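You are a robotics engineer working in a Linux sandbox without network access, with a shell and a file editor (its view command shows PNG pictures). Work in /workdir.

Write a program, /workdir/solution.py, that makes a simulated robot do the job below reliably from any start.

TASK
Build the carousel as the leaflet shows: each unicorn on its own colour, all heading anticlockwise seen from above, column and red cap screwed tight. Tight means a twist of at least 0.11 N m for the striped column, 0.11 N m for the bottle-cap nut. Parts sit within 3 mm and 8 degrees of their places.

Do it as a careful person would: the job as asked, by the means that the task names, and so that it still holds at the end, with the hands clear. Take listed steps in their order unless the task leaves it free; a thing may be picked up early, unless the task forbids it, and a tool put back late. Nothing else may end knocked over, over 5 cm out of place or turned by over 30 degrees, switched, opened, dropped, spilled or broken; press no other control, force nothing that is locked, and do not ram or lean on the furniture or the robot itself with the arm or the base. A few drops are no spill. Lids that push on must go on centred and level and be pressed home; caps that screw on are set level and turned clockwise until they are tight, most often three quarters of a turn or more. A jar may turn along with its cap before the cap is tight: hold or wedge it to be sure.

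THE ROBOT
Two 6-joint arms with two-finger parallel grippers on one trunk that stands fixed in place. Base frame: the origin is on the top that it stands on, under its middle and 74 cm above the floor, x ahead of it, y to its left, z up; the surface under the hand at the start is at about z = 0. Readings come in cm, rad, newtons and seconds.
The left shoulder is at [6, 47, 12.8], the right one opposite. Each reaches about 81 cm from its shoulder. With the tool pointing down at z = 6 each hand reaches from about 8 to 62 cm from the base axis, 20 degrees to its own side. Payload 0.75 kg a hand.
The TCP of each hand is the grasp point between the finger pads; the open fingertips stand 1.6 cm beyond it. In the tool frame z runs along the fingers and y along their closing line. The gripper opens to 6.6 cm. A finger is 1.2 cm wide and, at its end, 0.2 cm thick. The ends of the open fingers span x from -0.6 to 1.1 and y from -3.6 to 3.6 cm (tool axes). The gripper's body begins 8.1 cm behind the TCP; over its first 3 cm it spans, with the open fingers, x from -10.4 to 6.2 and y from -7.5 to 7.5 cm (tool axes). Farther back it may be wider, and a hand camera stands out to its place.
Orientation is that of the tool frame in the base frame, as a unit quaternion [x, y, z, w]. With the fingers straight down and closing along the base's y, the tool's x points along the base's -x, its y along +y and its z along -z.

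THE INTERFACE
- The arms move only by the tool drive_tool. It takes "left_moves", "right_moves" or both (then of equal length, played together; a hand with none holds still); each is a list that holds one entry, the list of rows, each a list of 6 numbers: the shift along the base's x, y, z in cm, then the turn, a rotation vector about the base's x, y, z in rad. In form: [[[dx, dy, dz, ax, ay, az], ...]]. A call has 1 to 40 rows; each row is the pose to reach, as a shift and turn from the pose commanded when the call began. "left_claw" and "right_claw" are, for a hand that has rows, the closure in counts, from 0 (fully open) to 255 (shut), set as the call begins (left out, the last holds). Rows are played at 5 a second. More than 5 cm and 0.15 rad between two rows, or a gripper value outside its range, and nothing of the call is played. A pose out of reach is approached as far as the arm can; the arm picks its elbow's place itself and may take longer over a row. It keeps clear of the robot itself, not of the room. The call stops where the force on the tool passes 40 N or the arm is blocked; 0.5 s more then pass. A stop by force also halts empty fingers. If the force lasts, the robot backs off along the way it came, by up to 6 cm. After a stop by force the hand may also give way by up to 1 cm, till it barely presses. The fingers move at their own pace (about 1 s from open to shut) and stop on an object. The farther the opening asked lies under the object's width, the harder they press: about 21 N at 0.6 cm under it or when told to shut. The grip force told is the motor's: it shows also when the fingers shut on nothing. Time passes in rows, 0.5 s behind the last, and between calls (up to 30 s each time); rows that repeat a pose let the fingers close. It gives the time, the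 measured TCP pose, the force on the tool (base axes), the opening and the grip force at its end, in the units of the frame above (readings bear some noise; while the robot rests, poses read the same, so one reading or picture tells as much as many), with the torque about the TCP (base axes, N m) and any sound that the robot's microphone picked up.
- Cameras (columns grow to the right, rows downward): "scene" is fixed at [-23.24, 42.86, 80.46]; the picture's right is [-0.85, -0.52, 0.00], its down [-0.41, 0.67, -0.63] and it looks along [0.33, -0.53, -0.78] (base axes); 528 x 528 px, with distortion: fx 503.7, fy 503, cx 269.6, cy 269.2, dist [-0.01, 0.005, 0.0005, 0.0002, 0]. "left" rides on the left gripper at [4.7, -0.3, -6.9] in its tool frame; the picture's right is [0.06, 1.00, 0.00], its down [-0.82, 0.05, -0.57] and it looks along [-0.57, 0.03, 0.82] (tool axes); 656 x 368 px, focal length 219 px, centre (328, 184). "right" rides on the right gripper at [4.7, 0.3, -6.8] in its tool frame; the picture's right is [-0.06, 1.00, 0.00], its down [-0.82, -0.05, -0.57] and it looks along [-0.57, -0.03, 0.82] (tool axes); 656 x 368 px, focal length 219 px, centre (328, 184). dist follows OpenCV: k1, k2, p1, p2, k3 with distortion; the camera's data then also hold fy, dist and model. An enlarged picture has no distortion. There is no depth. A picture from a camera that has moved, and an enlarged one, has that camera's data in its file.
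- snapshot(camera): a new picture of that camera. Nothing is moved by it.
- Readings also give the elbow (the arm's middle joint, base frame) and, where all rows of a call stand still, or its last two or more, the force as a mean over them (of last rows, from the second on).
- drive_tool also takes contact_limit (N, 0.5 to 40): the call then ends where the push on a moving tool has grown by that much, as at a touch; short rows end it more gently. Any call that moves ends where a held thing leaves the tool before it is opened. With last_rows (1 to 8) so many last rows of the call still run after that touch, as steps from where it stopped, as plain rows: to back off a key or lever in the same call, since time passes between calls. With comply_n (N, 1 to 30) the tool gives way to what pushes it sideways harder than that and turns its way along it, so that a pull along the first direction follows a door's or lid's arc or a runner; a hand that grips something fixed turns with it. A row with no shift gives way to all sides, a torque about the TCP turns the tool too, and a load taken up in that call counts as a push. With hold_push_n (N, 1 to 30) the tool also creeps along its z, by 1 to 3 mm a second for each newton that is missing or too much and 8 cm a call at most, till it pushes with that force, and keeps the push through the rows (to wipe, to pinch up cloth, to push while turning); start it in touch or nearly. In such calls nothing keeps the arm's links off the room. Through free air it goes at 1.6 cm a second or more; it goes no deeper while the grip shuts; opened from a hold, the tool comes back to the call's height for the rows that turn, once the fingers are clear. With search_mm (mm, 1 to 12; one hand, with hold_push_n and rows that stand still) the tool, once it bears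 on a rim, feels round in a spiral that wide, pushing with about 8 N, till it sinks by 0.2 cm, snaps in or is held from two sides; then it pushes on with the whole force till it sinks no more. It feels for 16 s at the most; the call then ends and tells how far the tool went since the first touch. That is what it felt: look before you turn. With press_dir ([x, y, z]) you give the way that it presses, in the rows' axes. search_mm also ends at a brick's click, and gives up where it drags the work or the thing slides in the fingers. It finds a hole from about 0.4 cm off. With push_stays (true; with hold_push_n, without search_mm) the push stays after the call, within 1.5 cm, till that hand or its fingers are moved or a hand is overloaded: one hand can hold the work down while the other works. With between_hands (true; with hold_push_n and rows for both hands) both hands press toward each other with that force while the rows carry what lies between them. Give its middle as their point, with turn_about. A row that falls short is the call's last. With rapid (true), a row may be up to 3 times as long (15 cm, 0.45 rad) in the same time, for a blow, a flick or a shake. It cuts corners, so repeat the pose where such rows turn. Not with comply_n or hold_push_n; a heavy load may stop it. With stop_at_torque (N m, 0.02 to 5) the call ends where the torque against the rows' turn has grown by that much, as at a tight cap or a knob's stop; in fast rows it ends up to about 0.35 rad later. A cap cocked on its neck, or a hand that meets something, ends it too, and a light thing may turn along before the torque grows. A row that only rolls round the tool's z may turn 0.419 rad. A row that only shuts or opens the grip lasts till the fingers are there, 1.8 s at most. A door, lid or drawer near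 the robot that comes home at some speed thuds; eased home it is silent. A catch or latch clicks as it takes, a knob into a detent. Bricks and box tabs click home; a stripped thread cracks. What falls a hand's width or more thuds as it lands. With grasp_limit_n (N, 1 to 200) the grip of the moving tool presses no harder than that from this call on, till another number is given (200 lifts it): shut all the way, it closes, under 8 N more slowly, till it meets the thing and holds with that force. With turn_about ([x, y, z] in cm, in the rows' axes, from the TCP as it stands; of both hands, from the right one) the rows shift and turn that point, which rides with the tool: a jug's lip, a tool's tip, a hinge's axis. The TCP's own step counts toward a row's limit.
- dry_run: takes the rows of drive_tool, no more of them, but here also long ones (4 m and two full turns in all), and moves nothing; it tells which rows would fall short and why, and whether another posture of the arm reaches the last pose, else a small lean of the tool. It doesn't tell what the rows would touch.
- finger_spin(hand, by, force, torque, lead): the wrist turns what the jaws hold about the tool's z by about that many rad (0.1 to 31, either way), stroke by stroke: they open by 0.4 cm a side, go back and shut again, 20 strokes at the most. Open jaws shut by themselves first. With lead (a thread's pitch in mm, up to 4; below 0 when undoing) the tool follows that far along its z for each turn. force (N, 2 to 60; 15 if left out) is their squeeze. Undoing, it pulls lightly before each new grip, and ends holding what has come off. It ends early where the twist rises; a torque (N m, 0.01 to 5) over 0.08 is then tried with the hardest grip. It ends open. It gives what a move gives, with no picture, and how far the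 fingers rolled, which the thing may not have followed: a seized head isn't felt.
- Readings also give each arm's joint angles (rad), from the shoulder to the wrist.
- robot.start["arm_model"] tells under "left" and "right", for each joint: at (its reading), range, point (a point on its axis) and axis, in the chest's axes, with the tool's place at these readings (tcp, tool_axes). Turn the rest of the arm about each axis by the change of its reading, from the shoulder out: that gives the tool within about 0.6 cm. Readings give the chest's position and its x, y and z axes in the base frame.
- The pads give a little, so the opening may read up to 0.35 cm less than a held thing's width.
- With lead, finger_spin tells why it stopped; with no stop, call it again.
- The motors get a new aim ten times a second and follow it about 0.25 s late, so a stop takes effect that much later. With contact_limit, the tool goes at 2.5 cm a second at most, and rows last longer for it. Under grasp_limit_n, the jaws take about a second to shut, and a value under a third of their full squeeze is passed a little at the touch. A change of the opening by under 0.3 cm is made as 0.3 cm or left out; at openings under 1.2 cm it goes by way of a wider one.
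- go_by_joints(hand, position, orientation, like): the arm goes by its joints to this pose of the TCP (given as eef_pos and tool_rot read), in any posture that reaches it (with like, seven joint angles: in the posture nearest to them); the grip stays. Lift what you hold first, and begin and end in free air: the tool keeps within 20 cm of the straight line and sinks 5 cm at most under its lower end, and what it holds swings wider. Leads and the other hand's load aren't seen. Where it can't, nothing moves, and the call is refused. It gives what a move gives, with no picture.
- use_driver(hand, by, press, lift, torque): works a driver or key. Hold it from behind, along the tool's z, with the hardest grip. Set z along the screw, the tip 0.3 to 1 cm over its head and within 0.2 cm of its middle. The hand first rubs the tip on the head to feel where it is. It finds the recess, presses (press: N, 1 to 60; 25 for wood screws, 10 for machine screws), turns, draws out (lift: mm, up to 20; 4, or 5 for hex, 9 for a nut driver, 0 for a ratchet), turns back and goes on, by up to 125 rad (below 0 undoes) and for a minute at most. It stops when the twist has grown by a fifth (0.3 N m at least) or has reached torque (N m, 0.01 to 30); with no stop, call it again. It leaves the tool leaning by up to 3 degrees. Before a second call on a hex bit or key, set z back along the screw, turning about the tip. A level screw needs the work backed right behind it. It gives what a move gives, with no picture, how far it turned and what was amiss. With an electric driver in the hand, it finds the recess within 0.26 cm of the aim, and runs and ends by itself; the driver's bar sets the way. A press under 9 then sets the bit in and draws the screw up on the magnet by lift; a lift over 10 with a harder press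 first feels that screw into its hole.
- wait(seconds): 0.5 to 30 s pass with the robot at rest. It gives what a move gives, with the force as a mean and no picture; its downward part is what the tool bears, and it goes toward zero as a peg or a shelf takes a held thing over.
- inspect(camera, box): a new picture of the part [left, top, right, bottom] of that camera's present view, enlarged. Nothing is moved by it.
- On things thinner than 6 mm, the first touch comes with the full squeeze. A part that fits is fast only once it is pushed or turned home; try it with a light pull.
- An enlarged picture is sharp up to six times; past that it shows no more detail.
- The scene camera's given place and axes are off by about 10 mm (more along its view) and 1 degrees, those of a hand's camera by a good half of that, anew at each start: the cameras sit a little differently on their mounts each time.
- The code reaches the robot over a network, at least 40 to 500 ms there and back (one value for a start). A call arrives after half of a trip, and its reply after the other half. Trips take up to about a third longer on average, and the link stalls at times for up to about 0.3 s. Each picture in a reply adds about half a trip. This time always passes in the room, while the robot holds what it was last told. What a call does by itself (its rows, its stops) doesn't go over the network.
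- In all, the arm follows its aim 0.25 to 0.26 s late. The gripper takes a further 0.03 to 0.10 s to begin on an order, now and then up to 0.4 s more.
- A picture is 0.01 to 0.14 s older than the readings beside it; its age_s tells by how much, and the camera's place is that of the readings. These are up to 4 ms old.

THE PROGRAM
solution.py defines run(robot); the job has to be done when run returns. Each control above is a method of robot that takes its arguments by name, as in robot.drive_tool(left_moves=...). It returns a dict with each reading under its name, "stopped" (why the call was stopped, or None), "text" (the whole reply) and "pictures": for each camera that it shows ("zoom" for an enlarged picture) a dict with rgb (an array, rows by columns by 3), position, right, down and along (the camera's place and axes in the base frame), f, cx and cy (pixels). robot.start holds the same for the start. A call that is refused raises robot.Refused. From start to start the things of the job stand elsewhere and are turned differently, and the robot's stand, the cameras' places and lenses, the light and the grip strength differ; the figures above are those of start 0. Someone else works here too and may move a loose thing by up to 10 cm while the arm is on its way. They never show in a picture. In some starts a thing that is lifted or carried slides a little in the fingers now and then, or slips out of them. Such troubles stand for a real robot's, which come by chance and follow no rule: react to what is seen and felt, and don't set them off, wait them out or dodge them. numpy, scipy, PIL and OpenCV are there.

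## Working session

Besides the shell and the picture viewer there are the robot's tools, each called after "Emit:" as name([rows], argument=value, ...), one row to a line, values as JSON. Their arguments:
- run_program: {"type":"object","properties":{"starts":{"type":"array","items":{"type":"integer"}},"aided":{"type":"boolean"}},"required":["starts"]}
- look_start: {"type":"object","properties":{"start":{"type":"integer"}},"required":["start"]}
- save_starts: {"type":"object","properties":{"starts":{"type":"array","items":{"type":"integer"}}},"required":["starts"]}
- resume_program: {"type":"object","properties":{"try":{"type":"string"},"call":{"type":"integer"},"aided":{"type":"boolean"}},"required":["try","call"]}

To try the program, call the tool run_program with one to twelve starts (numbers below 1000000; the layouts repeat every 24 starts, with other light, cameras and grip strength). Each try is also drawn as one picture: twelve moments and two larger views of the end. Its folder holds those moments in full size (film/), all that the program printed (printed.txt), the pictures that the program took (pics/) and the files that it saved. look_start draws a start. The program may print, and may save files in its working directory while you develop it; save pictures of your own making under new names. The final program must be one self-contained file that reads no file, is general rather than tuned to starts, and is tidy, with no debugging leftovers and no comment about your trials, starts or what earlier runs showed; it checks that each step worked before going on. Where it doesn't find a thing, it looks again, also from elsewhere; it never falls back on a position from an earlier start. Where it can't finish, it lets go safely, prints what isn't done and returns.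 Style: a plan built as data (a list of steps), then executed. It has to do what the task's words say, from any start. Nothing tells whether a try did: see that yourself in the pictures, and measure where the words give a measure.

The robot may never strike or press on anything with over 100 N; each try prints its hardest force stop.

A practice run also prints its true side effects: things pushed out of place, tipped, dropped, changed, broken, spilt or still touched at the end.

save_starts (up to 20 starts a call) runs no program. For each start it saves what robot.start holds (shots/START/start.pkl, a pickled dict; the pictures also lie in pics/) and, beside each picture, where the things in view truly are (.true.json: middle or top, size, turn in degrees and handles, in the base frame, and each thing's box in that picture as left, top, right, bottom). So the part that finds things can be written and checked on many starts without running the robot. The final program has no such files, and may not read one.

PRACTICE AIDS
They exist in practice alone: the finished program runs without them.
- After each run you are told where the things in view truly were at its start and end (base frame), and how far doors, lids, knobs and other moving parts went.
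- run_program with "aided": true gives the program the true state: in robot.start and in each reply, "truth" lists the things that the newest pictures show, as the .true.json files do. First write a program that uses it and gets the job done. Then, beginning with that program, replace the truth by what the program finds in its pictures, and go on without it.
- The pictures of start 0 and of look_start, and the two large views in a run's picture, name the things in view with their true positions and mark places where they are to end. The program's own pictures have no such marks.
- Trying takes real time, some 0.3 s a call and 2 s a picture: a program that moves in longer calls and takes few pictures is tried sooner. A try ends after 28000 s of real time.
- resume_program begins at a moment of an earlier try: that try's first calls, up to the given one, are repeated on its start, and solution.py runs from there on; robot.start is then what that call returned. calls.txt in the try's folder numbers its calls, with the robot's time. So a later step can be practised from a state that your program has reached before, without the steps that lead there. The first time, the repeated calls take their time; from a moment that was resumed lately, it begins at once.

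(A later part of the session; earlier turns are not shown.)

```bash
cd /workdir/s; cat a_geo.py b_vis.py
```

```text
"""Builds the unicorn carousel: spacer, deck, column, five unicorns, canopy and cap. Lengths are in cm."""
import copy
from contextlib import suppress
from functools import cache

import cv2
import numpy as np
from numpy.linalg import inv
from scipy.optimize import least_squares
from scipy.spatial.transform import Rotation


class Trouble(Exception):
    """A step did not go as it should."""


# ---------------------------------------------------------------- geometry

UP = np.array([0., 0., 1.])


def norm(v):
    return np.linalg.norm(v, axis=-1)


def unit(v):
    v = np.asarray(v, float)
    return v / np.maximum(norm(v), 1e-9)[..., None]


def ramp(x, a, b):
    return np.clip((x - a) / (b - a), 0, 1)


def wrap(angle):
    return (angle + np.pi) % (2 * np.pi) - np.pi


def pose(place=(0, 0, 0), turn=(0, 0, 0)):
    """A 4 x 4 pose from a place and a rotation vector or matrix."""
    T, turn = np.eye(4), np.array(turn, float)
    T[:3, :3] = turn if turn.ndim == 2 else cv2.Rodrigues(turn)[0]
    T[:3, 3] = place
    return T


def moved(T, X):
    return np.asarray(X, float) @ T[:3, :3].T + T[:3, 3]


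def rotvec(T):
    return Rotation.from_matrix(T[:3, :3]).as_rotvec()


def gap_to(A, B):
    """The shift and the turn that lead from pose A to pose B."""
    return np.r_[B[:3, 3] - A[:3, 3], rotvec(B @ inv(A))]


def shifted(T, by):
    return pose(by) @ T


def raised(T, height):
    return shifted(T, height * UP)


def between(A, B, share):
    gap = gap_to(A, B) * share
    return pose(A[:3, 3] + gap[:3], pose(turn=gap[3:])[:3, :3] @ A[:3, :3])


def yawed(degrees, place=(0, 0, 0)):
    return pose(place, np.radians(degrees) * UP)


def yaw_of(T):
    return np.degrees(np.arctan2(T[1, 0] - T[0, 1], T[0, 0] + T[1, 1]))


def tilt_of(T):
    return np.degrees(np.arccos(np.clip(T[2, 2], -1, 1)))


def hand_pose(place, yaw, pitch=0):
    """Fingers down, the camera looking toward yaw, and the fingertips swung that way by pitch (degrees)."""
    return yawed(yaw, place) @ pose(turn=(0, np.radians(180 - pitch), 0))


def ring(n, start=0, end=2 * np.pi):
    a = start + (end - start) * (np.arange(n) + .5) / n
    return np.c_[np.cos(a), np.sin(a), 0 * a]


def bearing(degrees):
    return yawed(degrees)[:3, 0]


# ---------------------------------------------------------------- pictures

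# Middle and half width of the hue (degrees), least and most saturation there, and its fall for each degree more.
PAINTS = {'wood': (39, 15, .26, .56, .014), 'yellow': (54, 12, .47, 1, .014), 'horn': (39, 10, .66, 1, 0),
          'green': (132, 22, .24, 1, 0), 'blue': (202, 14, .26, 1, 0), 'purple': (285, 23, .21, 1, 0),
          'pink': (337, 17, .2, .56, 0), 'red': (3, 9, .56, 1, 0), 'ribs': (2, 12, .25, 1, 0)}


def likeness(rgb, paints):
    """How well colours fit any of the named paints, from 0 to 1. A leading '!' asks for none of them."""
    if paints == 'any':
        return np.ones(rgb.shape[:-1], np.float32)
    hsv = cv2.cvtColor(np.ascontiguousarray(rgb, np.float32).reshape(-1, 1, 3), cv2.COLOR_RGB2HSV)
    h, s, v = np.moveaxis(hsv.reshape(rgb.shape), -1, 0)
    best = np.zeros_like(h)
    for name in paints.lstrip('!').split():
        if name == 'grey':
            match = ramp(s, .32, .18)
        elif name == 'white':
            match = ramp(s, .32, .18) * ramp(v, 50, 80)
        elif name == 'lit':
            match = ramp(v, 55, 75)
        elif name == 'black':
            match = ramp(v, 135, 95) * ramp(s * v, 45, 25)
        else:
            hue, half, least, most, fall = PAINTS[name]
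            off = (h - hue + 180) % 360 - 180
            match = (ramp(np.abs(off), half + 5, half) * ramp(v, 12, 28)
                     * ramp(s + fall * off, least - .08, least + .02) * ramp(s + fall * off, most + .1, most))
        best = np.maximum(best, match)
    return 1 - best if paints[0] == '!' else best


class View:
    """A picture, its camera's pose, and a mask of what is covered in it."""

    def __init__(self, picture):
        self.image = picture['rgb'].astype(np.float32)
        self.focal, self.centre = picture['f'], np.array([picture['cx'], picture['cy']]) - .5
        axes = Rotation.from_matrix(np.c_[picture['right'], picture['down'], picture['along']])
        self.T = pose(picture['position'], axes.as_matrix())
        self.covered = np.zeros(self.image.shape[:2], np.uint8)
        self.smaller = []  # the picture at half the size, once it has been asked for

    def moved(self, T):
        other = copy.copy(self)
        other.T, other.covered = T @ self.T, self.covered.copy()
        return other

    def halved(self):
        if not self.smaller:
            self.smaller += cv2.pyrDown(self.image), []
        other = copy.copy(self)
        (other.image, other.smaller), other.covered = self.smaller, self.covered[::2, ::2]
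        other.focal, other.centre = self.focal / 2, self.centre / 2
        return other

    def eye(self, T):
        """The camera's place in the frame T."""
        return moved(inv(T), self.T[:3, 3])

    def project(self, X):
        d = moved(inv(self.T), X)
        return self.centre + self.focal * d[..., :2] / np.maximum(d[..., 2:], .02)

    def cover(self, points):
        """Masks the convex body that these points span."""
        points = points[moved(inv(self.T), points)[:, 2] > .3]
        if len(points) > 2:
            hull = cv2.convexHull(np.round(self.project(points)).clip(-30000, 30000).astype(np.int32))
            cv2.fillConvexPoly(self.covered, hull, 1)
            cv2.polylines(self.covered, [hull], True, 1, 5)

    def pixels(self, uv):
        height, width = self.covered.shape
        return (uv[..., 1] + .5).clip(0, height - 1).astype(int), (uv[..., 0] + .5).clip(0, width - 1).astype(int)

    def sees(self, uv, margin=2):
        inside = (uv > margin) & (uv < np.array(self.covered.shape[::-1]) - 1 - margin)
        return inside[..., 0] & inside[..., 1] & (self.covered[self.pixels(uv)] == 0)

    def sample(self, uv):
        return cv2.remap(self.image, uv.astype(np.float32), None, cv2.INTER_CUBIC,
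                         borderMode=cv2.BORDER_REPLICATE).clip(0, 255)

    def balance(self, points):
        """Takes most of the colour cast out of the picture, going by what is grey at these points. Gives that cast."""
        uv = self.project(points)
        colours = self.image[self.pixels(uv)]
        greys = colours[self.sees(uv) & (likeness(colours, 'white') > .5)]
        cast = np.median(greys / greys.mean(1, keepdims=True), axis=0) ** .7 if len(greys) > 10 else 1
        self.image = self.image / cast
        return cast

    def paint(self, paints, spread=0):
        """The likeness of each pixel to these paints, at its best within so many pixels."""
        if spread:
            return cv2.dilate(cv2.blur(self.paint(paints), (2, 2)), np.ones((2 * spread + 1,) * 2, np.uint8))
        if paints[0] == '!':
            return 1 - self.paint(paints[1:])
        if paints == 'hole':
            value = cv2.GaussianBlur(self.image.max(2), (0, 0), .6)
            around = cv2.morphologyEx(value, cv2.MORPH_CLOSE, np.ones((int(self.focal / 9) | 1,) * 2, np.uint8))
            return ramp(value / (around + 1), .8, .5)
        return likeness(self.image, paints)


class Edge:
    """Points of an outline, the step from each to the next, the way out of it, and the paints on its two sides."""

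    def __init__(self, X, along, out, inside='any', outside='any', shown=True, weight=1., darker=0):
        self.X, self.along, self.out = X, np.broadcast_to(along, X.shape), np.broadcast_to(out, X.shape)
        self.kind = inside, outside, weight, darker
        self.shown = np.ones(len(X), bool) & shown

    def moved(self, T):
        turn = T[:3, :3].T
        return Edge(moved(T, self.X), self.along @ turn, self.out @ turn, *self.kind[:2], self.shown, *self.kind[2:])

    def facing(self, eye, sign=1, least=0.):
        self.shown &= sign * (unit(eye - self.X) * self.out).sum(1) > least
        return self


def merged(edges):
    """The shown points of these edges, as one edge of each kind."""
    return [Edge(*(np.concatenate([getattr(edge, name)[edge.shown] for edge in edges if edge.kind == kind])
                   for name in ('X', 'along', 'out')), *kind[:2], True, *kind[2:])
            for kind in dict.fromkeys(edge.kind for edge in edges)]


def circle(radius, z, n, *paints, arc=(0, 2 * np.pi), **more):
    u = ring(n, *arc)
    return Edge(u * radius + z * UP, np.cross(UP, u) * radius * (arc[1] - arc[0]) / n, u, *paints, **more)


def line(a, b, n, out, *paints, **more):
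    a, b = np.asarray(a, float), np.asarray(b, float)
    return Edge(a + np.outer((np.arange(n) + .5) / n, b - a), (b - a) / n, np.asarray(out, float), *paints, **more)


def flanks(radius, low, high, eye, n, *paints, **more):
    """The two sides of an upright cylinder, as the eye sees them."""
    distance = max(norm(eye[:2]), 1e-6)
    spread = np.arccos(min(radius / distance, 1))
    ways = [bearing(np.degrees(np.arctan2(eye[1], eye[0]) + sign * spread)) for sign in (-1, 1)]
    return [line(u * radius + low * UP, u * radius + high * UP, n, u, *paints, shown=distance > 1.3 * radius, **more)
            for u in ways]


def rounded_rim(radius, z, rounding, eye, n, *paints, **more):
    """The upper rim of a cylinder with a rounded edge, where it is a silhouette."""
    u = ring(n)
    core = u * (radius - rounding) + (z - rounding) * UP
    outward, upward = ((eye - core) * u).sum(1), eye[2] - core[:, 2]
    slope = np.arctan2(upward, outward) - np.arccos(np.minimum(rounding / np.hypot(outward, upward), 1))
    normal = u * np.cos(slope)[:, None] + np.outer(np.sin(slope), UP)
    return Edge(core + rounding * normal, np.cross(UP, u) * radius * 2 * np.pi / n, normal, *paints,
                shown=(slope > 0) & (slope < np.pi / 2), **more)


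def find_edges(view, edges, T, reach):
    """Seeks the picture's edge across each outline point, up to reach pixels away.

    Gives the points, their finds, normals and weights, and the weight of all that was sought."""
    across = np.arange(-int(reach) - 4, int(reach) + 4.1, .5)
    found, sought = [(np.zeros((0, 3)), np.zeros((0, 2)), np.zeros((0, 2)), np.zeros(0))], 0.
    for edge in merged(edges):
        inside, outside, weight, darker = edge.kind
        uv = view.project(moved(T, edge.X))
        use = view.sees(uv, 3)
        if not use.any():
            continue
        X, uv = edge.X[use], uv[use]
        tangent = view.project(moved(T, X + .1 * edge.along[use])) - uv
        weight, tangent = weight * np.minimum(norm(tangent) / .3, 1), unit(tangent)
        normal = tangent[:, ::-1] * [1, -1]
        normal[((view.project(moved(T, X + .01 * edge.out[use])) - uv) * normal).sum(1) < 0] *= -1
        spots = uv[:, None] + across[:, None] * normal[:, None]
        profile = sum(view.sample(spots + k * tangent[:, None]) for k in (-1, 0, 1)) / 3
        change = np.roll(profile, -2, 1) - np.roll(profile, 2, 1)
        light = change.mean(2)
        strength = np.sqrt(light ** 2 + 2 * ((change - light[..., None]) ** 2).sum(2))
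        score = np.sqrt(ramp(strength / (profile.mean(2) + 30), .03, .25))
        score *= np.roll(likeness(profile, inside), 4, 1) * np.roll(likeness(profile, outside), -4, 1)
        score *= (strength >= np.roll(strength, 1, 1)) & (strength >= np.roll(strength, -1, 1))
        score *= (darker * light >= 0) & (np.abs(across) <= reach) & view.sees(spots)
        row = np.arange(len(X))
        best = np.argmax(score * np.exp(-.7 * (across / reach) ** 2), 1).clip(1, len(across) - 2)
        before, peak, after = (strength[row, best + k] for k in (-1, 0, 1))
        offset = across[best] + .25 * np.clip((before - after) / np.minimum(before - 2 * peak + after, -1e-3), -1, 1)
        good = score[row, best] > .2
        sought += weight.sum()
        found.append((X[good], (uv + offset[:, None] * normal)[good], normal[good], (weight * score[row, best])[good]))
    return [np.concatenate(column) for column in zip(*found)], sought


class Fit:
    """The pose within reach of a guess that puts an outline on the pictures' edges.

    slack is the spread of the guess along and about its own axes (cm, rad). share tells how much of the visible
    outline lies on edges, and support how much outline that is."""

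    def __init__(self, views, outline, guess, slack, reach=.6):
        prior = np.diag(1 / np.r_[np.broadcast_to(slack[0], 3), np.broadcast_to(slack[1], 3)] ** 2)
        T, rounds_left = guess, 2
        while rounds_left:
            finds, widest = [], 0
            for view in views:
                edges = outline(view.eye(T))
                pixels = reach * view.focal / np.median(norm(np.concatenate([edge.X for edge in edges]) - view.eye(T)))
                widest = max(widest, pixels)
                while pixels > 9:
                    view, pixels = view.halved(), pixels / 2
                finds.append((view, max(pixels, 2.5), *find_edges(view, edges, T, max(pixels, 2.5))))
            for turn in range(4):
                off = inv(guess) @ T
                H, b, self.support = prior.copy(), -prior @ np.r_[off[:3, 3], rotvec(off)], 0.
                for view, pixels, (X, uv, normal, weight), _ in finds:
                    seen, scale = inv(view.T) @ T, max(.5, pixels / (1 + 1.3 * turn))
                    d = moved(seen, X)
                    miss = ((uv - view.project(moved(T, X))) * normal).sum(1)
                    G = np.c_[normal, -(normal * d[:, :2]).sum(1) / d[:, 2]] * (view.focal / d[:, 2:]) @ seen[:3, :3]
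                    J = np.c_[G, np.cross(X, G)]
                    w = weight / (1 + (miss / scale) ** 2) ** 2 / (2 * scale) ** 2
                    H += J.T @ (J * w[:, None])
                    b += J.T @ (w * miss)
                    self.support += weight[np.abs(miss) < 1.2].sum()
                step = np.linalg.solve(H, b)
                T = T @ pose(step[:3], step[3:])
            rounds_left -= widest < 4
            reach *= .6
        self.T, self.spread = T, np.sqrt(np.diag(np.linalg.inv(H)))
        self.sought = sum(find[3] for find in finds)
        self.share = self.support / max(self.sought, 1)
        self.merit = self.support * self.share


def best_fit(views, outline, guesses, slack, reach, enough):
    """The fit from the first guess that is good enough, or else the best. A later guess has to be clearly better."""
    fits = []
    for guess in guesses:
        fits.append(Fit(views, outline, guess, slack, reach))
        if fits[-1].share > enough:
            break
    return max(fits, key=lambda fit: fit.merit * (1.15 if fit is fits[0] else 1))
```

```bash
cd /workdir/s; cat c_parts.py
```

```text
# ---------------------------------------------------------------- the parts
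# Each has its origin in the middle of its underside. level is where that lies in the finished carousel.

COLOURS = ['pink', 'yellow', 'green', 'blue', 'purple']  # the deck's fields, anticlockwise
STUD = .39
TIP = 1.6  # the fingertips, beyond the grasp point
SQUASH = .7  # how much thinner a unicorn looks between the fingers
OWN_SHRINK = .12  # keeps a part from hiding its own outline
FLOOR, SLOT_RADIUS, SLOT_TOP = .44, 5.605, 1.61  # on the deck


def rings(n, *sizes):
    return np.concatenate([ring(n) * radius + z * UP for radius, z in sizes])


def stud_outline(low, top, eye):
    end = circle(.29, top, 16, '!wood').facing(eye, -1, .2)
    return flanks(STUD, low + .3, top - .2, eye, 20, '!wood') + [end]


def bore_outline(top):
    return [circle(.44, top - .11, 20, darker=1), circle(.56, top, 20, 'wood', 'wood', weight=.3)]


class Part:
    """A part made of upright cylinders: radius, bottom, top, and the place of the axis if it is off the middle."""
    name, solids, level, turns, lean = '', [], 0., [0], .03
    thread = 0.  # how far it screws down
    flat, play = False, (.35, (.06, .06, .03))  # play: how far off its pose in the fingers may be
    feel, bite = [(0, -.8)], .35  # its way in (to the side, up) from where it begins to engage; how deep it must get
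    asides = [0]  # how far to the side the hand goes for a look at it
    width, hold, pitches = 0., (0, 0, 0), [0]  # between the pads; the pad's point that meets the axis, and how high

    def __init__(self):
        self.T, self.held = None, False
        self.cylinders = [(solid + (0, 0))[:5] for solid in self.solids]
        self.skin = np.concatenate([ring(int(7 + 4 * r)) * r + [x, y, z] for r, low, high, x, y in self.cylinders
                                    for z in np.linspace(low, high, int((high - low) / (1 + r / 2)) + 2)])

    @property
    def size(self):
        return np.ptp(self.skin, axis=0).max()

    @property
    def broad(self):
        return self.size > 13

    @property
    def slack(self):
        """How far off a guess of its turn may be, about each of its axes."""
        return np.array([self.lean, self.lean, .3 if len(self.turns) > 1 else .001])

    @property
    def place(self):
        return self.T[:3, 3]

    def frame(self, margin=1.):
        """Points around the part, for a picture to take in."""
        return moved(self.T, self.skin + margin * np.sign(self.skin - self.skin.mean(0)))

    def grasp(self, yaw, pitch=0):
        """A tool pose, in the part's frame, for taking it."""
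        x, z, height = self.hold
        return hand_pose(height * UP, yaw, pitch) @ pose((-x, 0, -z))

    def grasps(self):
        return [self.grasp(yaw, pitch) for pitch in self.pitches for yaw in range(0, 360, 8)]

    def clearance(self, grasp):
        """How far above this grasp the fingertips clear the part."""
        return max(self.skin[:, 2].max() - grasp[2, 3] + TIP, 2.5)

    def squared(self, grip):
        """The pose in the tool frame that the shutting fingers push the part into."""
        z = unit(grip[:3, 2] * [1, 0, 1])
        x = unit(np.cross(grip[:3, 1] * [not self.flat, 1, not self.flat], z))
        return pose(grip[:3, 3] * [1, 0, 1], np.c_[x, np.cross(z, x), z])

    def distance(self, X):
        """How far points lie outside the part."""
        sides = np.array([(norm(X[:, :2] - [x, y]) - r, np.maximum(low - X[:, 2], X[:, 2] - high))
                          for r, low, high, x, y in self.cylinders])
        return (np.linalg.norm(sides.clip(0), axis=1) + sides.max(1).clip(None, 0)).min(0)

    def hides(self, X, eye, shrink=0.):
        """Whether the part stands between points and the eye."""
        way, hidden = eye - X, np.zeros(len(X), bool)
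        rise = np.where(np.abs(way[:, 2]) < 1e-6, 1e-6, way[:, 2])
        for r, low, high, x, y in self.cylinders:
            enter, leave = np.sort([(z - X[:, 2]) / rise for z in (low + shrink, high - shrink)], axis=0).clip(0, 1)
            off = X[:, :2] - [x, y]
            nearest = np.clip(-(off * way[:, :2]).sum(1) / (norm(way[:, :2]) ** 2 + 1e-9), enter, leave)
            hidden |= (leave > enter) & (norm(off + way[:, :2] * nearest[:, None]) < r - shrink)
        return hidden

    def outline(self, eye):
        edges = merged(self.edges(eye))
        hidden = self.hides(np.concatenate([edge.X for edge in edges]), eye, OWN_SHRINK)
        for edge, gone in zip(edges, np.split(hidden, np.cumsum([len(edge.X) for edge in edges]))):
            edge.shown &= ~gone
        return edges


class Base(Part):
    name, solids = 'base', [(8, 0, 1.8), (7.7, 1.8, 2.2), (7.18, 2.2, 2.7), (6.9, 2.7, 3.03), (STUD + .15, 3.03, 7.6)]
    spots = [(rings(6, (3, 3), (6, 3)), 'wood', 1), (rings(16, (7.4, 2.2)), 'wood', 1),
             (rings(20, (9.2, 1.5)), '!wood', .85)]

    def edges(self, eye):
        upper = rounded_rim(7.18, 3.03, .44, eye, 90, 'wood', '!wood')
        behind = upper.X + (upper.X - eye) * ((upper.X[:, 2] - 2.1) / (eye[2] - upper.X[:, 2]))[:, None]
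        upper.shown &= norm(behind[:, :2]) > 8
        return [rounded_rim(8, 2.2, .445, eye, 90, 'wood', '!wood'), upper,
                circle(7.18, 2.2, 70, 'wood', 'wood', weight=.3).facing(eye, 1, .3),
                circle(STUD, 3.03, 12, '!wood', 'wood', weight=.5).facing(eye)] + stud_outline(3.03, 7.6, eye)

    def outline(self, eye):
        edges = self.edges(eye)
        for edge in edges[:3]:
            edge.shown &= ~self.hides(edge.X, eye, OWN_SHRINK)
        return edges


class Spacer(Part):
    name, solids, level, lean = 'spacer', [(1.3, 0, 1.4)], 3.03, .3
    width, hold, pitches = 2.6, (.35, 1, .95), [0, 15, 30]
    spots = [(rings(6, (.2, 1.25)), 'hole', .9), (rings(10, (.95, 1.4)), 'wood', 1),
             (rings(10, (.95, 1.4)), '!hole', .9)]

    def edges(self, eye):
        return [circle(1.3, 1.4, 50, 'wood'), circle(1.3, 0, 50, 'wood', weight=.4).facing(eye, 1, .1),
                *flanks(1.3, .1, 1.3, eye, 8, 'wood'), *bore_outline(1.4)]


class Deck(Part):
    name, level, turns = 'deck', 4.43, range(0, 360, 15)
    width, hold, pitches = 2.8, (.35, 1, 1.45), [0, 15]
    solids = [(7, 0, FLOOR), (1.4, FLOOR, 2)] + [
        (.56, FLOOR, SLOT_TOP, *moved(yawed(72 * k), [SLOT_RADIUS, y, 0])[:2]) for k in range(5) for y in (-.35, .35)]
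    spots = [(np.array([r * bearing(72 * k + a) + FLOOR * UP for r in (2.8, 5.9) for a in (-22, 22)]), colour, 1)
             for k, colour in enumerate(COLOURS)]

    @staticmethod
    def slot(colour):
        """Where the unicorn of that colour stands on the deck."""
        return yawed(72 * COLOURS.index(colour)) @ yawed(90, (SLOT_RADIUS, 0, .4))

    def edges(self, eye):
        edges = [circle(7, FLOOR, 70, 'white', '!white', weight=.3).facing(eye, -1),
                 circle(7, 0, 70, 'grey', weight=.3).facing(eye, 1, .3), circle(1.4, 2, 40, 'wood'), *bore_outline(2)]
        half = np.pi / 5 - .037
        for k, colour in enumerate(COLOURS):
            middle, u, v = 2 * np.pi * k / 5, bearing(72 * k), bearing(72 * k + 90)
            mouth = u * SLOT_RADIUS + SLOT_TOP * UP
            edges.append(circle(6.8, FLOOR, 20, colour, '!' + colour, arc=(middle - .93 * half, middle + .93 * half)))
            for sign in (-1, 1):
                spoke = bearing(np.degrees(middle + sign * half))
                edges.append(line(2 * spoke + FLOOR * UP, 6.5 * spoke + FLOOR * UP, 14, sign * np.cross(UP, spoke),
                                  colour, '!' + colour))
                for out, along, n in ((.172 * u, .38 * v, 8), (.476 * v, .12 * u, 3)):
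                    side = mouth + sign * out
                    edges.append(line(side - along, side + along, n, sign * unit(out), 'any', colour, darker=1))
                for out, along, n in ((.495 * u, .7 * v, 10), (.8 * v, .42 * u, 6)):
                    side = mouth + sign * out
                    edges.append(line(side - along, side + along, n, sign * unit(out), colour, colour,
                                      darker=-1).facing(eye, 1, .2))
        return edges


class Column(Part):
    name, solids, level = 'column', [(1.25, 0, 8.5), (STUD, 8.5, 12.4)], 6.5
    width, hold, thread = 2.5, (.25, 0, 7), .5
    side = np.outer(np.linspace(.8, 6.5, 13), UP)
    spots = [(side, 'purple', .6), (side, '!purple', .3), (rings(8, (.9, 8.5)), 'wood', .9),
             (rings(10, (2.4, 8.5)), '!purple', .85)]

    def edges(self, eye):
        return [circle(1.235, 8.5, 40, 'wood'), circle(1.235, 0, 40, 'wood', weight=.5).facing(eye, 1, .05),
                *flanks(1.255, .6, 8, eye, 40, 'purple white'), *stud_outline(8.5, 12.4, eye)]


class Canopy(Part):
    name, level = 'canopy', 13.27
    width, hold, pitches, feel, bite = 2.7, (.35, 1, 4.15), [15, 25], [(0, -2.7)], 2.2
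    solids = [(7.2, 0, .96), (5.2, .96, 1.7), (3.2, 1.7, 2.5), (1.348, 2.5, 4.8)]
    roof = np.r_[rings(17, (3.5, 2.4)), rings(23, (6.3, 1.3))]
    spots = [(roof, 'pink', .6), (roof, '!pink', .35), (roof, 'pink white', 1), (rings(6, (.95, 4.8)), 'wood ribs', .9),
             (rings(14, (8.3, .5)), '!pink', 1)]

    def edges(self, eye):
        apex, slope, stripes = 3.7 * UP, .381, 'pink white'
        rim, distance = circle(7.2, .96, 120, stripes, '!pink'), max(norm(eye[:2]), 1e-6)
        rim.shown &= slope * rim.out @ eye + eye[2] > apex[2]
        edges = [rim, circle(7.2, 0, 90, stripes, '!pink').facing(eye, 1, .3),
                 *flanks(7.2, .05, .7, eye, 14, stripes, '!pink'), circle(1.348, 4.8, 40, 'wood'),
                 circle(1.348, 3.19, 30, 'wood', stripes, weight=.5).facing(eye),
                 *flanks(1.348, 3.4, 4.7, eye, 6, 'wood', '!wood'), *bore_outline(4.8)]
        cosine = (apex[2] - eye[2]) / slope / distance
        for sign in (-1, 1) if abs(cosine) < .9 else ():
            u = bearing(np.degrees(np.arctan2(eye[1], eye[0]) + sign * np.arccos(cosine)))
            down = u - slope * UP
            edges.append(line(apex + 1.6 * down, apex + 7 * down, 24, unit(slope * u + UP), stripes, '!pink'))
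        return edges


class Cap(Part):
    name, solids, level, lean = 'cap', [(1.5, 0, 1.4)], 18.07, .3
    width, hold, pitches, thread, bite = 3, (.3, 1, .95), [0, 15, 30, 37], .4, .22
    spots = [(rings(4, (.4, 1.4), (1.1, 1.4)), 'red', 1), (rings(10, (2.6, .7)), '!red', .9)]

    def edges(self, eye):
        return [rounded_rim(1.47, 1.4, .1, eye, 50, 'ribs', '!red'), circle(1.5, 0, 50, 'ribs', '!red').facing(eye),
                *flanks(1.5, .1, 1.2, eye, 12, 'ribs', '!red')]


class Unicorn(Part):
    """A flat figure on a stick, heading along its x."""
    turns, width, hold, asides = range(0, 360, 15), .35, (.35, .8, 4.1), [4.5, -4.5]
    flat, play = True, ((.3, .03, .3), (.008, .06, .008))
    feel, bite = [(0, -.15), (.3, -.2), (-.3, -.25), (.3, -.3), (0, -.35), (0, -1.1)], .6
    # Runs of its rim: paint, half the thickness, corners (x, z).
    rim = [('wood', .145, [(-.45, 3.3), (-.45, .14), (-.3, 0), (.3, 0), (.45, .14)]),
           ('coat', .2, [(.45, 3.32), (.71, 2.28), (.91, 2.18), (1.11, 2.29), (1.03, 3.3), (1.48, 3.16), (1.39, 2.42),
                         (1.58, 2.26), (1.79, 2.37), (1.92, 3.38), (1.4, 3.74), (1.49, 4.03), (1.42, 4.63),
                         (1.58, 5.13), (2.21, 4.95), (2.43, 5.12), (2.42, 5.41)]),
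           ('horn', .145, [(1.73, 5.94), (2.06, 7.11)]),
           ('coat', .2, [(1.42, 6.13), (1.15, 6.12), (.93, 6.53)]),
           ('grey', .155, [(.91, 6.2), (.68, 6.08)]),
           ('coat', .2, [(-.06, 4.94), (-1.12, 4.83)]),
           ('grey', .155, [(-1.47, 4.69), (-2.21, 4.59), (-2.4, 4.34), (-2.28, 3.33), (-2.1, 3.33), (-1.82, 4.08)]),
           ('coat', .2, [(-1.68, 4.17), (-1.65, 3.87), (-1.54, 3.49), (-2.14, 2.4), (-1.99, 2.19), (-1.75, 2.21),
                         (-1.09, 3.32)])]
    solids = [(.45, 0, 3.3), (.8, 2.2, 4.8, -1.6, 0), (.8, 3.3, 5.5), (.8, 2.2, 7.1, 1.6, 0)]

    def __init__(self, colour):
        super().__init__()
        self.colour, self.name = colour, f'{colour} unicorn'
        self.corners = np.array([(x, 0, z) for _, _, run in self.rim for x, z in run])
        self.sides = [(colour if paint == 'coat' else paint, half) for paint, half, run in self.rim for _ in run]
        self.skin = np.concatenate([self.corners + [0, y, 0] for y in (-.2, .2)])
        figure = np.ones((500, 500), np.uint8)
        cv2.fillPoly(figure, [np.round(self.corners[:, ::2] * 40 + [250, 100]).astype(np.int32)], 0)
        self.outside = np.subtract(*(cv2.distanceTransform(side, cv2.DIST_L2, 5) for side in (figure, 1 - figure))) / 40
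        body = [(-1.3, 4.2), (-.9, 3.7), (0, 3.6), (.9, 3.8), (1, 4.5), (1.2, 5.3), (1.9, 5.4), (-1.8, 2.6), (1.6, 2.9)]
        head = [(1.2, 5.3), (1.9, 5.4), (1.5, 5.8), (2.2, 5.2), (1.7, 6.2), (1.85, 6.6)]
        self.spots = [(np.array([(x, 0, z) for x, z in body]), colour, 1),
                      (np.array([(x, y, 6) for x in (-1.5, 0) for y in (-1.3, 1.3)] + [(-3.4, 0, 4), (3.4, 0, 4)]),
                       '!' + colour, .7),
                      (np.array([(x, 0, z) for x, z in head]), colour + ' horn', 1)]

    def grasps(self):
        return [self.grasp(yaw, pitch) for yaw in (0, 180) for pitch in (-27, 27)]

    def off_rim(self, X):
        cell = X[..., ::2] * 40 + [250, 100]
        within = cell.clip(0, 499)
        return self.outside[within[..., 1].astype(int), within[..., 0].astype(int)] + norm(cell - within) / 40

    def distance(self, X):
        return np.hypot(self.off_rim(X).clip(0), (np.abs(X[:, 1]) - .2).clip(0))

    def hides(self, X, eye, shrink=0.):
        way = unit(eye - X)
        drift = np.where(np.abs(way[:, 1]) < 1e-4, 1e-4, way[:, 1])
        half = np.abs(X[:, 1]) - .005 if shrink == OWN_SHRINK else .2
        enter, leave = np.sort([(-half - X[:, 1]) / drift, (half - X[:, 1]) / drift], axis=0).clip(0, norm(X) + 7)
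        rays = X + way * np.linspace(enter, leave, 24)[..., None]
        return (leave > enter) & (self.off_rim(rays) < .05 - shrink).any(0)

    def edges(self, eye):
        near = np.array([0, np.sign(eye[1]) or 1, 0])
        ends = np.roll(self.corners, -1, 0)
        outs = unit(np.cross([0, 1, 0], ends - self.corners))
        seen = ((eye - self.corners) * outs).sum(1) > 0
        edges = []
        for k, (a, b, out, (paint, half)) in enumerate(zip(self.corners, ends, outs, self.sides)):
            half *= SQUASH if self.held else 1
            paints = (paint, '!' + paint if paint == self.colour else 'any')
            a, b, n = .95 * a + .05 * b, .05 * a + .95 * b, int(norm(b - a) / .12) + 2
            if seen[k]:
                edges.append(line(a - half * near, b - half * near, n, -near, *paints))
            if seen[k] != (abs(eye[1]) > half):
                edges.append(line(a + half * near, b + half * near, n, near if seen[k] else out, *paints))
            corner, before = self.corners[k], self.sides[k - 1][0]
            if seen[k] and seen[k - 1] and before != paint:
                edges.append(line(corner - .08 * near, corner + .08 * near, 3, unit(a - b), paint, before))
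        return edges


class Trunk(Part):
    name, solids = 'trunk', [(5.7, 0, 8), (3.3, 8, 56), (8.5, 0, 16, 4, 47), (8.5, 0, 16, 4, -47)]


# ---------------------------------------------------------------- finding parts

def paint_scores(views, part, places):
    """How much the pictures look like the part at each of its turns and each of these places, from 0 to 1."""
    total, count = np.zeros((2, len(part.turns), len(places)))
    for view in views:
        spread = int(round(.2 * view.focal / max(view.T[2, 3], 12)))
        maps = [view.paint(paint, spread * (paint[0] != '!')) for _, paint, _ in part.spots]
        for k, turn in enumerate(part.turns):
            score, shown = np.ones(len(places)), []
            for (points, _, expected), likes in zip(part.spots, maps):
                uv = view.project(places[:, None] + moved(yawed(turn), points))
                sees = view.sees(uv)
                score *= np.minimum((likes[view.pixels(uv)] * sees).sum(1) / sees.sum(1).clip(1) / expected, 1.05)
                shown.append(sees.mean(1))
            weight = (np.min(shown, axis=0) > .3) * np.mean(shown, axis=0) ** 2
            total[k] += score * weight
            count[k] += weight
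    return total / (count + .4)


def candidates(views, part, low, high, others=(), most=3):
    """The likeliest upright poses of a part between two corners and clear of other parts, best first, with scores."""
    step = np.clip(part.size / 14, .3, 1.)
    places = np.stack(np.meshgrid(*[np.arange(a, b + .01, step) for a, b in zip(low, high)]), -1).reshape(-1, 3)
    points, paint, _ = part.spots[0]
    if not part.broad:
        middle = places + points.mean(0) * UP
        places = places[sum(view.paint(paint, 6)[view.pixels(view.project(middle))] for view in views) > .3]
    for other in others:
        places = places[other.distance(moved(inv(other.T), places + .3 * UP)) > .8]
    if not len(places):
        return []
    scores, found = paint_scores(views, part, places), []
    while len(found) < most and scores.max() > .08:
        turn, k = np.unravel_index(scores.argmax(), scores.shape)
        found.append((scores[turn, k], yawed(part.turns[turn], places[k])))
        scores[:, norm(places - places[k]) < part.size / 2] = 0
    return found
```

```bash
cd /workdir/s; cat d_arm.py
```

```text
# ---------------------------------------------------------------- the arms

JOINTS = [0, 1, 3, 4, 5, 6]
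OPEN = 6.6
ROLL = 2.8  # how far the wrist turns either way
STIFFNESS = 20000  # of the big joints, in N cm for each radian
LEAD = .125 / (2 * np.pi)  # the threads' way for each radian


def finger_outline(opening):
    """The edges of both fingers that the hand's camera sees, in the tool frame."""
    edges = []
    for sign in (-1, 1):
        near, far, root, back, heel = (np.array([x, sign * (y + opening / 2), z]) for x, y, z in (
            (.99, -.005, 1.61), (.031, -.018, 1.594), (-1.549, .426, -2.7), (.989, .193, 1.61), (1.557, 1.432, -1.2)))
        edges += [line(.9 * near + .1 * far, .1 * near + .9 * far, 14, (0, -sign, 0), 'black', 'lit', darker=1),
                  line(.97 * far + .03 * root, root, 40, (0, -sign, 0), 'black', 'lit', darker=1),
                  line(.97 * back + .03 * heel, heel, 40, (1, 0, 0), 'black', 'lit', darker=1)]
    return edges


def cover_fingers(view, opening):
    """Masks the fingers in a view from their own hand, given in the tool frame."""
    corners = np.array([(.99, 0, 1.61), (.03, 0, 1.59), (-2.7, .75, -5.8), (-2.7, 20, -5.8), (1.8, 40, -2.3),
                        (1.8, 1.9, -2.3), (.99, .19, 1.61)]) + [0, opening / 2, 0]
    for sign in (-1, 1):
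        uv = np.round(view.project(corners * [1, sign, 1])).clip(-30000, 30000).astype(np.int32)
        cv2.fillPoly(view.covered, [uv], 1)
        cv2.polylines(view.covered, [uv], True, 1, 5)


# The hand's convex pieces, each between two rectangles (x, x, y, y, z): finger, its root, rail, camera, motor, wrist.
HAND = np.array([((0, 1, 0, .2, TIP), (-2.7, 2.8, 0, 3.2, -6)), ((-2.7, 2.8, 0, 3.2, -6), (-2.7, 2.8, 0, 3.2, -8)),
                 ((-2.7, 2.7, -7.5, 7.5, -8.1), (-3.5, 3.5, -7.5, 7.5, -12)),
                 ((3.2, 6.2, -2.2, 2.2, -6.5), (3.2, 6.5, -2.2, 2.2, -11)),
                 ((-10.4, -3.5, -2.5, 2.5, -9), (-10.4, -3.5, -2.5, 2.5, -15)),
                 ((-3.5, 3.5, -3.5, 3.5, -12), (-3.5, 3.5, -3.5, 3.5, -23))])


def hand_pieces(opening):
    """Points that fill each piece of the hand."""
    pieces = [np.array([(x, y, z) for x0, x1, y0, y1, z in np.linspace(*piece, 4)
                        for x in (x0, (x0 + x1) / 2, x1) for y in (y0, (y0 + y1) / 2, y1)]) for piece in HAND]
    return [(piece + [0, opening / 2, 0]) * [1, sign, 1] for piece in pieces[:2] for sign in (-1, 1)] + pieces[2:]


def hand_distance(X, opening):
    """How far points, given in the tool frame, lie from the hand."""
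    x, y, z = X[:, 0], np.abs(X[:, 1]) - opening / 2 * (np.arange(len(HAND)) < 2)[:, None], X[:, 2]
    front, back = HAND.transpose(1, 2, 0)[..., None]
    x0, x1, y0, y1, z0 = front + (back - front) * ramp(z, front[4], back[4])
    return np.sqrt(((x - x.clip(x0, x1)) ** 2 + (y - y.clip(y0, y1)) ** 2 + (z - z0) ** 2).min(0))


class Arm:
    """One arm with its camera. Its poses are the true ones, as far as the flaws of its joints are known."""

    def __init__(self, robot, readings, side):
        self.robot, self.readings, self.side = robot, readings, side
        model = robot.start['arm_model'][side]
        chest = pose(readings['chest position'], np.transpose(readings['chest axes']))
        self.zero, self.limits = np.array(model['at'])[JOINTS], np.array(model['range'])[JOINTS]
        self.limits[3:5] = [-1.9, 1.9], [.3, self.limits[4, 1]]
        self.pivots = moved(chest, model['point'])[JOINTS]
        self.axes = unit(np.array(model['axis'])[JOINTS] @ chest[:3, :3].T)
        self.home = chest @ pose(model['tcp'], Rotation.from_matrix(np.transpose(model['tool_axes'])).as_matrix())
        self.shoulder = self.pivots[1]
        self.flaws = np.zeros(12)  # each joint's offset, then its sag under load
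        self.lens = View(robot.start['pictures'][side]).moved(inv(self.chain(self.q)[0]))  # in the tool frame
        self.sign = np.sign(self.shoulder[1])
        self.clockwise = np.sign(self.axes[5] @ self.home[:3, 2])  # the sense of the last joint
        self.tint = np.ones(3, np.float32)  # the camera's colour cast
        self.aim, self.trim = self.q, np.zeros(6)  # the joints' command, and how far off it they were found to rest
        self.cleared = {}  # what the robot has told about poses near its shoulder
        self.load, self.grip = None, None  # the part in the hand, and its pose in the tool frame

    def reading(self, name):
        return np.array(self.readings[f'{self.side}_{name}'])

    def call(self, control, **arguments):
        try:
            reply = getattr(self.robot, control)(**arguments)
        except self.robot.Refused as refusal:
            raise Trouble(f'the {self.side} arm refused: {refusal}') from None
        self.readings.update({key: value for key, value in reply.items() if key != 'pictures'})
        if self.load:
            self.load.T = self.tool @ self.grip
        return reply

    def chain(self, q):
        """The tool's pose and Jacobian of a flawless arm."""
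        T, pivots, axes = np.eye(4), np.zeros((6, 3)), np.zeros((6, 3))
        for i in range(6):
            pivots[i], axes[i] = moved(T, self.pivots[i]), T[:3, :3] @ self.axes[i]
            R = cv2.Rodrigues(axes[i] * (q[i] - self.zero[i]))[0]
            T = pose(pivots[i] - R @ pivots[i], R) @ T
        T = T @ self.home
        return T, np.r_[np.cross(axes, T[:3, 3] - pivots).T, axes.T]

    def bend(self, q):
        """By how much the joints stand off their readings."""
        T, J = self.chain(q)
        load = J.T @ np.r_[-UP, np.cross(T[:3, :3] @ [-1, 0, -12], -UP)] / 40
        return self.flaws[:6] + self.flaws[6:] * load

    def tool_at(self, q):
        return self.chain(q + self.bend(q))[0]

    @property
    def q(self):
        q = self.reading('joint angles')[JOINTS]
        T, J = self.chain(q)
        return q + np.linalg.lstsq(J[:3], self.reading('eef_pos') - T[:3, 3], rcond=.05)[0]

    @property
    def tool(self):
        return self.tool_at(self.q)

    @property
    def opening(self):
        return float(self.reading('opening'))

    def holds(self, part):
        return max(.35 * part.width, part.width - .45) < self.opening < part.width + .25

    def solve(self, T, near=None):
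        """The joint readings that put the tool at T, or None if it is out of reach."""
        wrist = moved(T, [0, 0, -norm(self.home[:3, 3] - self.pivots[4])]) - self.shoulder
        if norm(wrist) > norm(self.pivots[2] - self.shoulder) + norm(self.pivots[4] - self.pivots[2]) - .4:
            return None
        if near is None:
            was = self.pivots[4] - self.shoulder
            swing = wrap(np.arctan2(wrist[1], wrist[0]) - np.arctan2(was[1], was[0])) * self.axes[0, 2]
            q = np.array([self.zero[0] + swing, norm(wrist) / 30 - 1.5, 3.6 - norm(wrist) / 22, 0, 1.5, 0])
            q[5] = rotvec(inv(self.chain(q)[0]) @ T)[2] * self.clockwise
        else:
            q = near + self.bend(near)
        weights = np.repeat([1, 20], 3)
        for _ in range(40):
            there, J = self.chain(q)
            miss, J = gap_to(there, T) * weights, J * weights[:, None]
            if norm(miss) < .003:
                q = q - self.bend(q - self.bend(q))
                q = wrap(q) if near is None else q
                within, spare = q.clip(self.limits[:, 0] + .03, self.limits[:, 1] - .03), 0 if near is None else .06
                return within if (np.abs(within - q) <= [0, 0, 0, 0, 0, spare]).all() else None
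            step = np.linalg.solve(J.T @ J + .3 * np.eye(6), J.T @ miss)
            q += step * min(1, .4 / np.abs(step).max())
        return None

    def ease(self, q):
        """A mark for a posture: 0 for a comfortable one, less for one that is stretched or twisted."""
        return -float(3 * ramp(q[2], .7, .2) + ramp(abs(q[3]), .5, 1.8) + 2 * ramp(q[4], .7, .3) + ramp(q[4], 1.9, 2.2)
                      + ramp(abs(q[5]), .5, 3) + ramp(abs(q[5]), 2.8, 3))

    def clears_itself(self, T):
        """Whether the hand gets down to T without meeting the robot's own body."""
        key, q = T.round(1).tobytes(), self.solve(T)
        if key not in self.cleared and q[2] > 2.2:
            poses = [self.chain(p)[0] for p in np.linspace(self.aim, self.solve(raised(T, 7), q), 12)]
            rows = [gap_to(poses[0], there).tolist() for there in poses[1:] + [raised(self.chain(q)[0], -.7)]]
            self.cleared[key] = f'{len(rows)} (' not in self.call('dry_run', **{f'{self.side}_moves': [rows]})['text']
        return self.cleared.get(key, True)

    def straight(self, q, T, pace=1.):
        """Joint readings along the straight way from q to T, or None."""
        start, path = self.tool_at(q), []
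        gap = gap_to(start, T)
        n = int(max(norm(gap[:3]) / pace, norm(gap[3:]) / .1)) + 1
        for i in range(n):
            q = self.solve(between(start, T, (i + 1) / n), q)
            if q is None:
                return None
            path.append(q)
        return path

    def rows(self, a, b):
        """How many rows the way by the joints from a to b takes at full pace."""
        poses = [self.chain(q)[0] for q in np.linspace(a, b, 9)]
        gaps = np.array([gap_to(A, B) for A, B in zip(poses, poses[1:])])
        return int(8 * max(norm(gaps[:, :3]).max() / 3.5, norm(gaps[:, 3:]).max() / .115)) + 1

    def droop(self, q):
        """By how much the joints rest off their command, and the half width of their friction."""
        sag = np.array([0, .0155 + .016 * q[1], .0065, 0, 0, 0])
        return sag + self.trim, np.array([.003, .006 + .6 * sag[1], .007, .003, .005, .004])

    def anchor(self):
        """Gives the arm a known command that leaves it where it is."""
        self.trim *= 0
        aim = self.q - self.droop(self.q)[0]
        T = self.chain(aim)[0]
        with suppress(Trouble):
            self.call('go_by_joints', hand=self.side, position=T[:3, 3].tolist(),
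                      orientation=Rotation.from_matrix(T[:3, :3]).as_quat().tolist(),
                      like=self.reading('joint angles').tolist())
            self.aim = aim

    def steps(self, a, b):
        """The joint commands that lead from a to b in rows of a length that is allowed."""
        gap = gap_to(self.chain(a)[0], self.chain(b)[0])
        rows = abs(b[5] - a[5]) / .4 if (a[:5] == b[:5]).all() else max(norm(gap[:3]) / 4.7, norm(gap[3:]) / .145)
        return np.linspace(a, b, int(rows) + 2)[1:]

    def command(self, aims, opening=None, **options):
        """Plays a list of joint commands. Tells why it was stopped, if it was."""
        if opening is not None:
            options[f'{self.side}_claw'] = int(round(255 * (1 - min(opening, OPEN) / OPEN)))
        aims = [aim for a, b in zip([self.aim, *aims], aims) for aim in self.steps(a, b)]
        for first in range(0, len(aims), 24):
            start, batch = self.chain(self.aim)[0], aims[first:first + 24]
            rows = [gap_to(start, self.chain(aim)[0]).tolist() for aim in batch]
            stopped = self.call('drive_tool', **{f'{self.side}_moves': [rows]}, **options)['stopped']
            self.aim = batch[-1]
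            if stopped:
                self.aim = self.q
                self.anchor()
            if self.load and not self.holds(self.load):
                raise Trouble(f'the {self.load.name} slipped out of the {self.side} hand')
            if stopped:
                return stopped

    def play(self, path, **options):
        """Moves along a list of joint readings, with the joints' sag and friction made up for."""
        path = [self.q, *path, path[-1]]
        steps = np.diff(path[:-1], axis=0)
        aims = []
        for q, step in zip(path, [steps[0], *steps, steps[-1]]):
            sag, friction = self.droop(q)
            aims.append(q - sag + .9 * friction * np.clip(step / (.2 * np.abs(step[:5]).max() + .0003), -1, 1))
        return self.command(aims + [path[-1] - sag], **options)

    def way_to(self, *poses, pace=1.):
        path = [self.q]
        for T in poses:
            leg = self.straight(path[-1], T, pace)
            if leg is None:
                raise Trouble(f'the {self.side} hand cannot reach that far')
            path += leg
        return path[1:]

    def slide(self, T, pace=1., **options):
        return self.play(self.way_to(T, pace=pace), **options)

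    def settle(self, T, within=.12, rise=1.):
        """Comes down to T through free air, again and again until it rests near enough."""
        path = self.way_to(T)
        for _ in range(5):
            if self.play(path):
                raise Trouble(f'the {self.side} hand met something')
            self.trim = np.clip(self.trim + .7 * (self.q - path[-1]), -.02, .02)
            miss = norm(gap_to(self.tool, T) * [1, 1, .5, 5, 5, 2])
            if miss < within:
                break
            if miss > .8:
                self.anchor()
            top = self.straight(path[-1], raised(T, rise), 2) or path
            aside = np.maximum(.012 - np.abs(top[-1] - path[-1]), 0) * np.sign(self.q - path[-1])
            path = [path[-1] + share * (top[-1] - path[-1] + aside) for share in (.5, 1, .75, .5, .25, 0)]
        if norm(gap_to(self.tool, T)[:3]) > .7:
            raise Trouble(f'the {self.side} hand does not get to its place')

    def set_opening(self, opening):
        if abs(opening - self.opening) > .1:
            self.command([self.aim] * (5 if abs(opening - self.opening) > 2.5 else 3), opening)

    def wind_back(self):
        """Turns the last joint alone anticlockwise, as far as it goes."""
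        self.command([np.r_[self.aim[:5], -self.clockwise * ROLL]])

    def circling(self, axis, turns, push):
        """Leans down with push (N), and gives the commands that then turn the hand clockwise about an upright axis."""
        path, start = [self.q], self.tool
        for turn in turns:
            path.append(self.solve(pose(axis - turn * LEAD * UP, -turn * UP) @ pose(-axis) @ start, path[-1]))
            if path[-1] is None:
                raise Trouble(f'the {self.side} hand cannot turn that far')
        self.trim *= 0
        aims = np.array(path) - self.droop(path[0])[0] - push * self.chain(path[0])[1][2] / STIFFNESS
        self.command(list(np.linspace(self.aim, aims[0], 4)[1:]))
        return list(aims[2:])

    def relax(self):
        self.command([self.q - self.droop(self.q)[0]] * 2)

    def spin(self, axis, push):
        """Turns as far as the wrist goes. Tells whether the twist rose before that."""
        angle = max(ROLL - self.clockwise * self.q[5], .1)
        aims = self.circling(axis, np.linspace(0, angle, int(angle / .14) + 2), push)
        stopped = self.command(aims, stop_at_torque=.1)
        self.relax()
        return bool(stopped)

    def wring(self, axis, push, wanted):
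        """Turns on in small steps until the wrist bears the twist wanted. Gives the most that it bore twice running."""
        twists = [0]
        for aim in self.circling(axis, np.arange(0, 1.2, .05), push):
            self.command([aim] * 2)
            twists.append(-self.reading('wrist_torque') @ self.tool[:3, 2])
            if min(twists[-2:]) > wanted:
                break
        self.relax()
        return np.minimum(twists[1:], twists[:-1]).max()

    def aimed(self, point, yaw, elevation, distance, off=20):
        """The tool pose from which the camera looks down at a point, off degrees beside the fingers' direction."""
        T, slope = hand_pose((0, 0, 0), yaw, 90 - elevation - off), np.radians(elevation)
        eye = point - distance * (bearing(yaw) * np.cos(slope) - UP * np.sin(slope))
        return shifted(T, eye - moved(T, self.lens.T[:3, 3]))

    def heading(self, point):
        """The yaw of the way from the shoulder to a point."""
        return np.degrees(np.arctan2(point[1] - self.shoulder[1], point[0] - self.shoulder[0]))

    def body(self):
        """Points on the hand and the forearm."""
        tool = self.tool
        forearm = np.linspace(moved(tool, [0, 0, -20]), self.reading('elbow'), 10)
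        return np.concatenate([moved(tool, piece) for piece in hand_pieces(self.opening)]
                              + [forearm + 3 * way for way in np.r_[np.eye(3), -np.eye(3)]])

    def picture(self, box=None):
        """A picture whose camera pose is given in the tool frame, as mounted by design."""
        if box is None:
            view = View(self.call('snapshot', camera=self.side)['pictures'][self.side])
        else:
            view = View(self.call('inspect', camera=self.side, box=[int(round(b)) for b in box])['pictures']['zoom'])
        return view.moved(inv(self.chain(self.q)[0]))

    def find_mount(self):
        """Works out from the fingers' outlines how the camera really sits on the hand."""
        self.set_opening(OPEN)
        self.lens = self.picture()
        middle = self.lens.project([0, 0, 0])
        shots = [(self.lens, self.opening)]
        for opening in (4.5, 2.5):
            self.set_opening(opening)
            shots.append((self.picture(np.r_[middle - [131, 74], middle + [131, 74]]), self.opening))
        fits = [Fit([self.lens], lambda eye: finger_outline(shots[0][1]), pose((x, y, z)), (.5, .01))
                for x in (-.7, 0, .7) for y in (-.7, 0, .7) for z in (-.4, .4)]
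        best = max(fits, key=lambda fit: fit.support)
        x = np.r_[best.T[:3, 3], rotvec(best.T)]
        for reach in (4, 2):
            finds = [find_edges(view, finger_outline(opening), pose(x[:3], x[3:]), reach)[0] for view, opening in shots]

            def misses(x):
                return np.concatenate([x / np.repeat([.45, .01], 3)] + [
                    ((uv - view.project(moved(pose(x[:3], x[3:]), X))) * normal).sum(1) / .4
                    for (view, _), (X, uv, normal, _) in zip(shots, finds)])
            x = least_squares(misses, x, loss='soft_l1').x
        self.lens = self.lens.moved(inv(pose(x[:3], x[3:])))
        cover_fingers(self.lens, OPEN)
        return best.share

    def look(self, at=None):
        """A view in the base frame with the fingers masked, enlarged to the points given."""
        tool, box = self.tool, None
        if at is not None:
            size = np.array(self.lens.covered.shape[::-1])
            uv = self.lens.project(moved(inv(tool), at)).clip(0, size)
            span = np.maximum(uv.max(0) - uv.min(0), size / 5)
            span = size * (span / size).max()
            corner = ((uv.max(0) + uv.min(0) - span) / 2).clip(0, size - span)
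            box = np.r_[corner, corner + span] if span[0] < .9 * size[0] else None
        view = self.picture(box)
        view.T, view.image = self.lens.T, view.image / self.tint
        cover_fingers(view, self.opening)
        view.arm, view.q = self, self.q
        return view.moved(tool)
```

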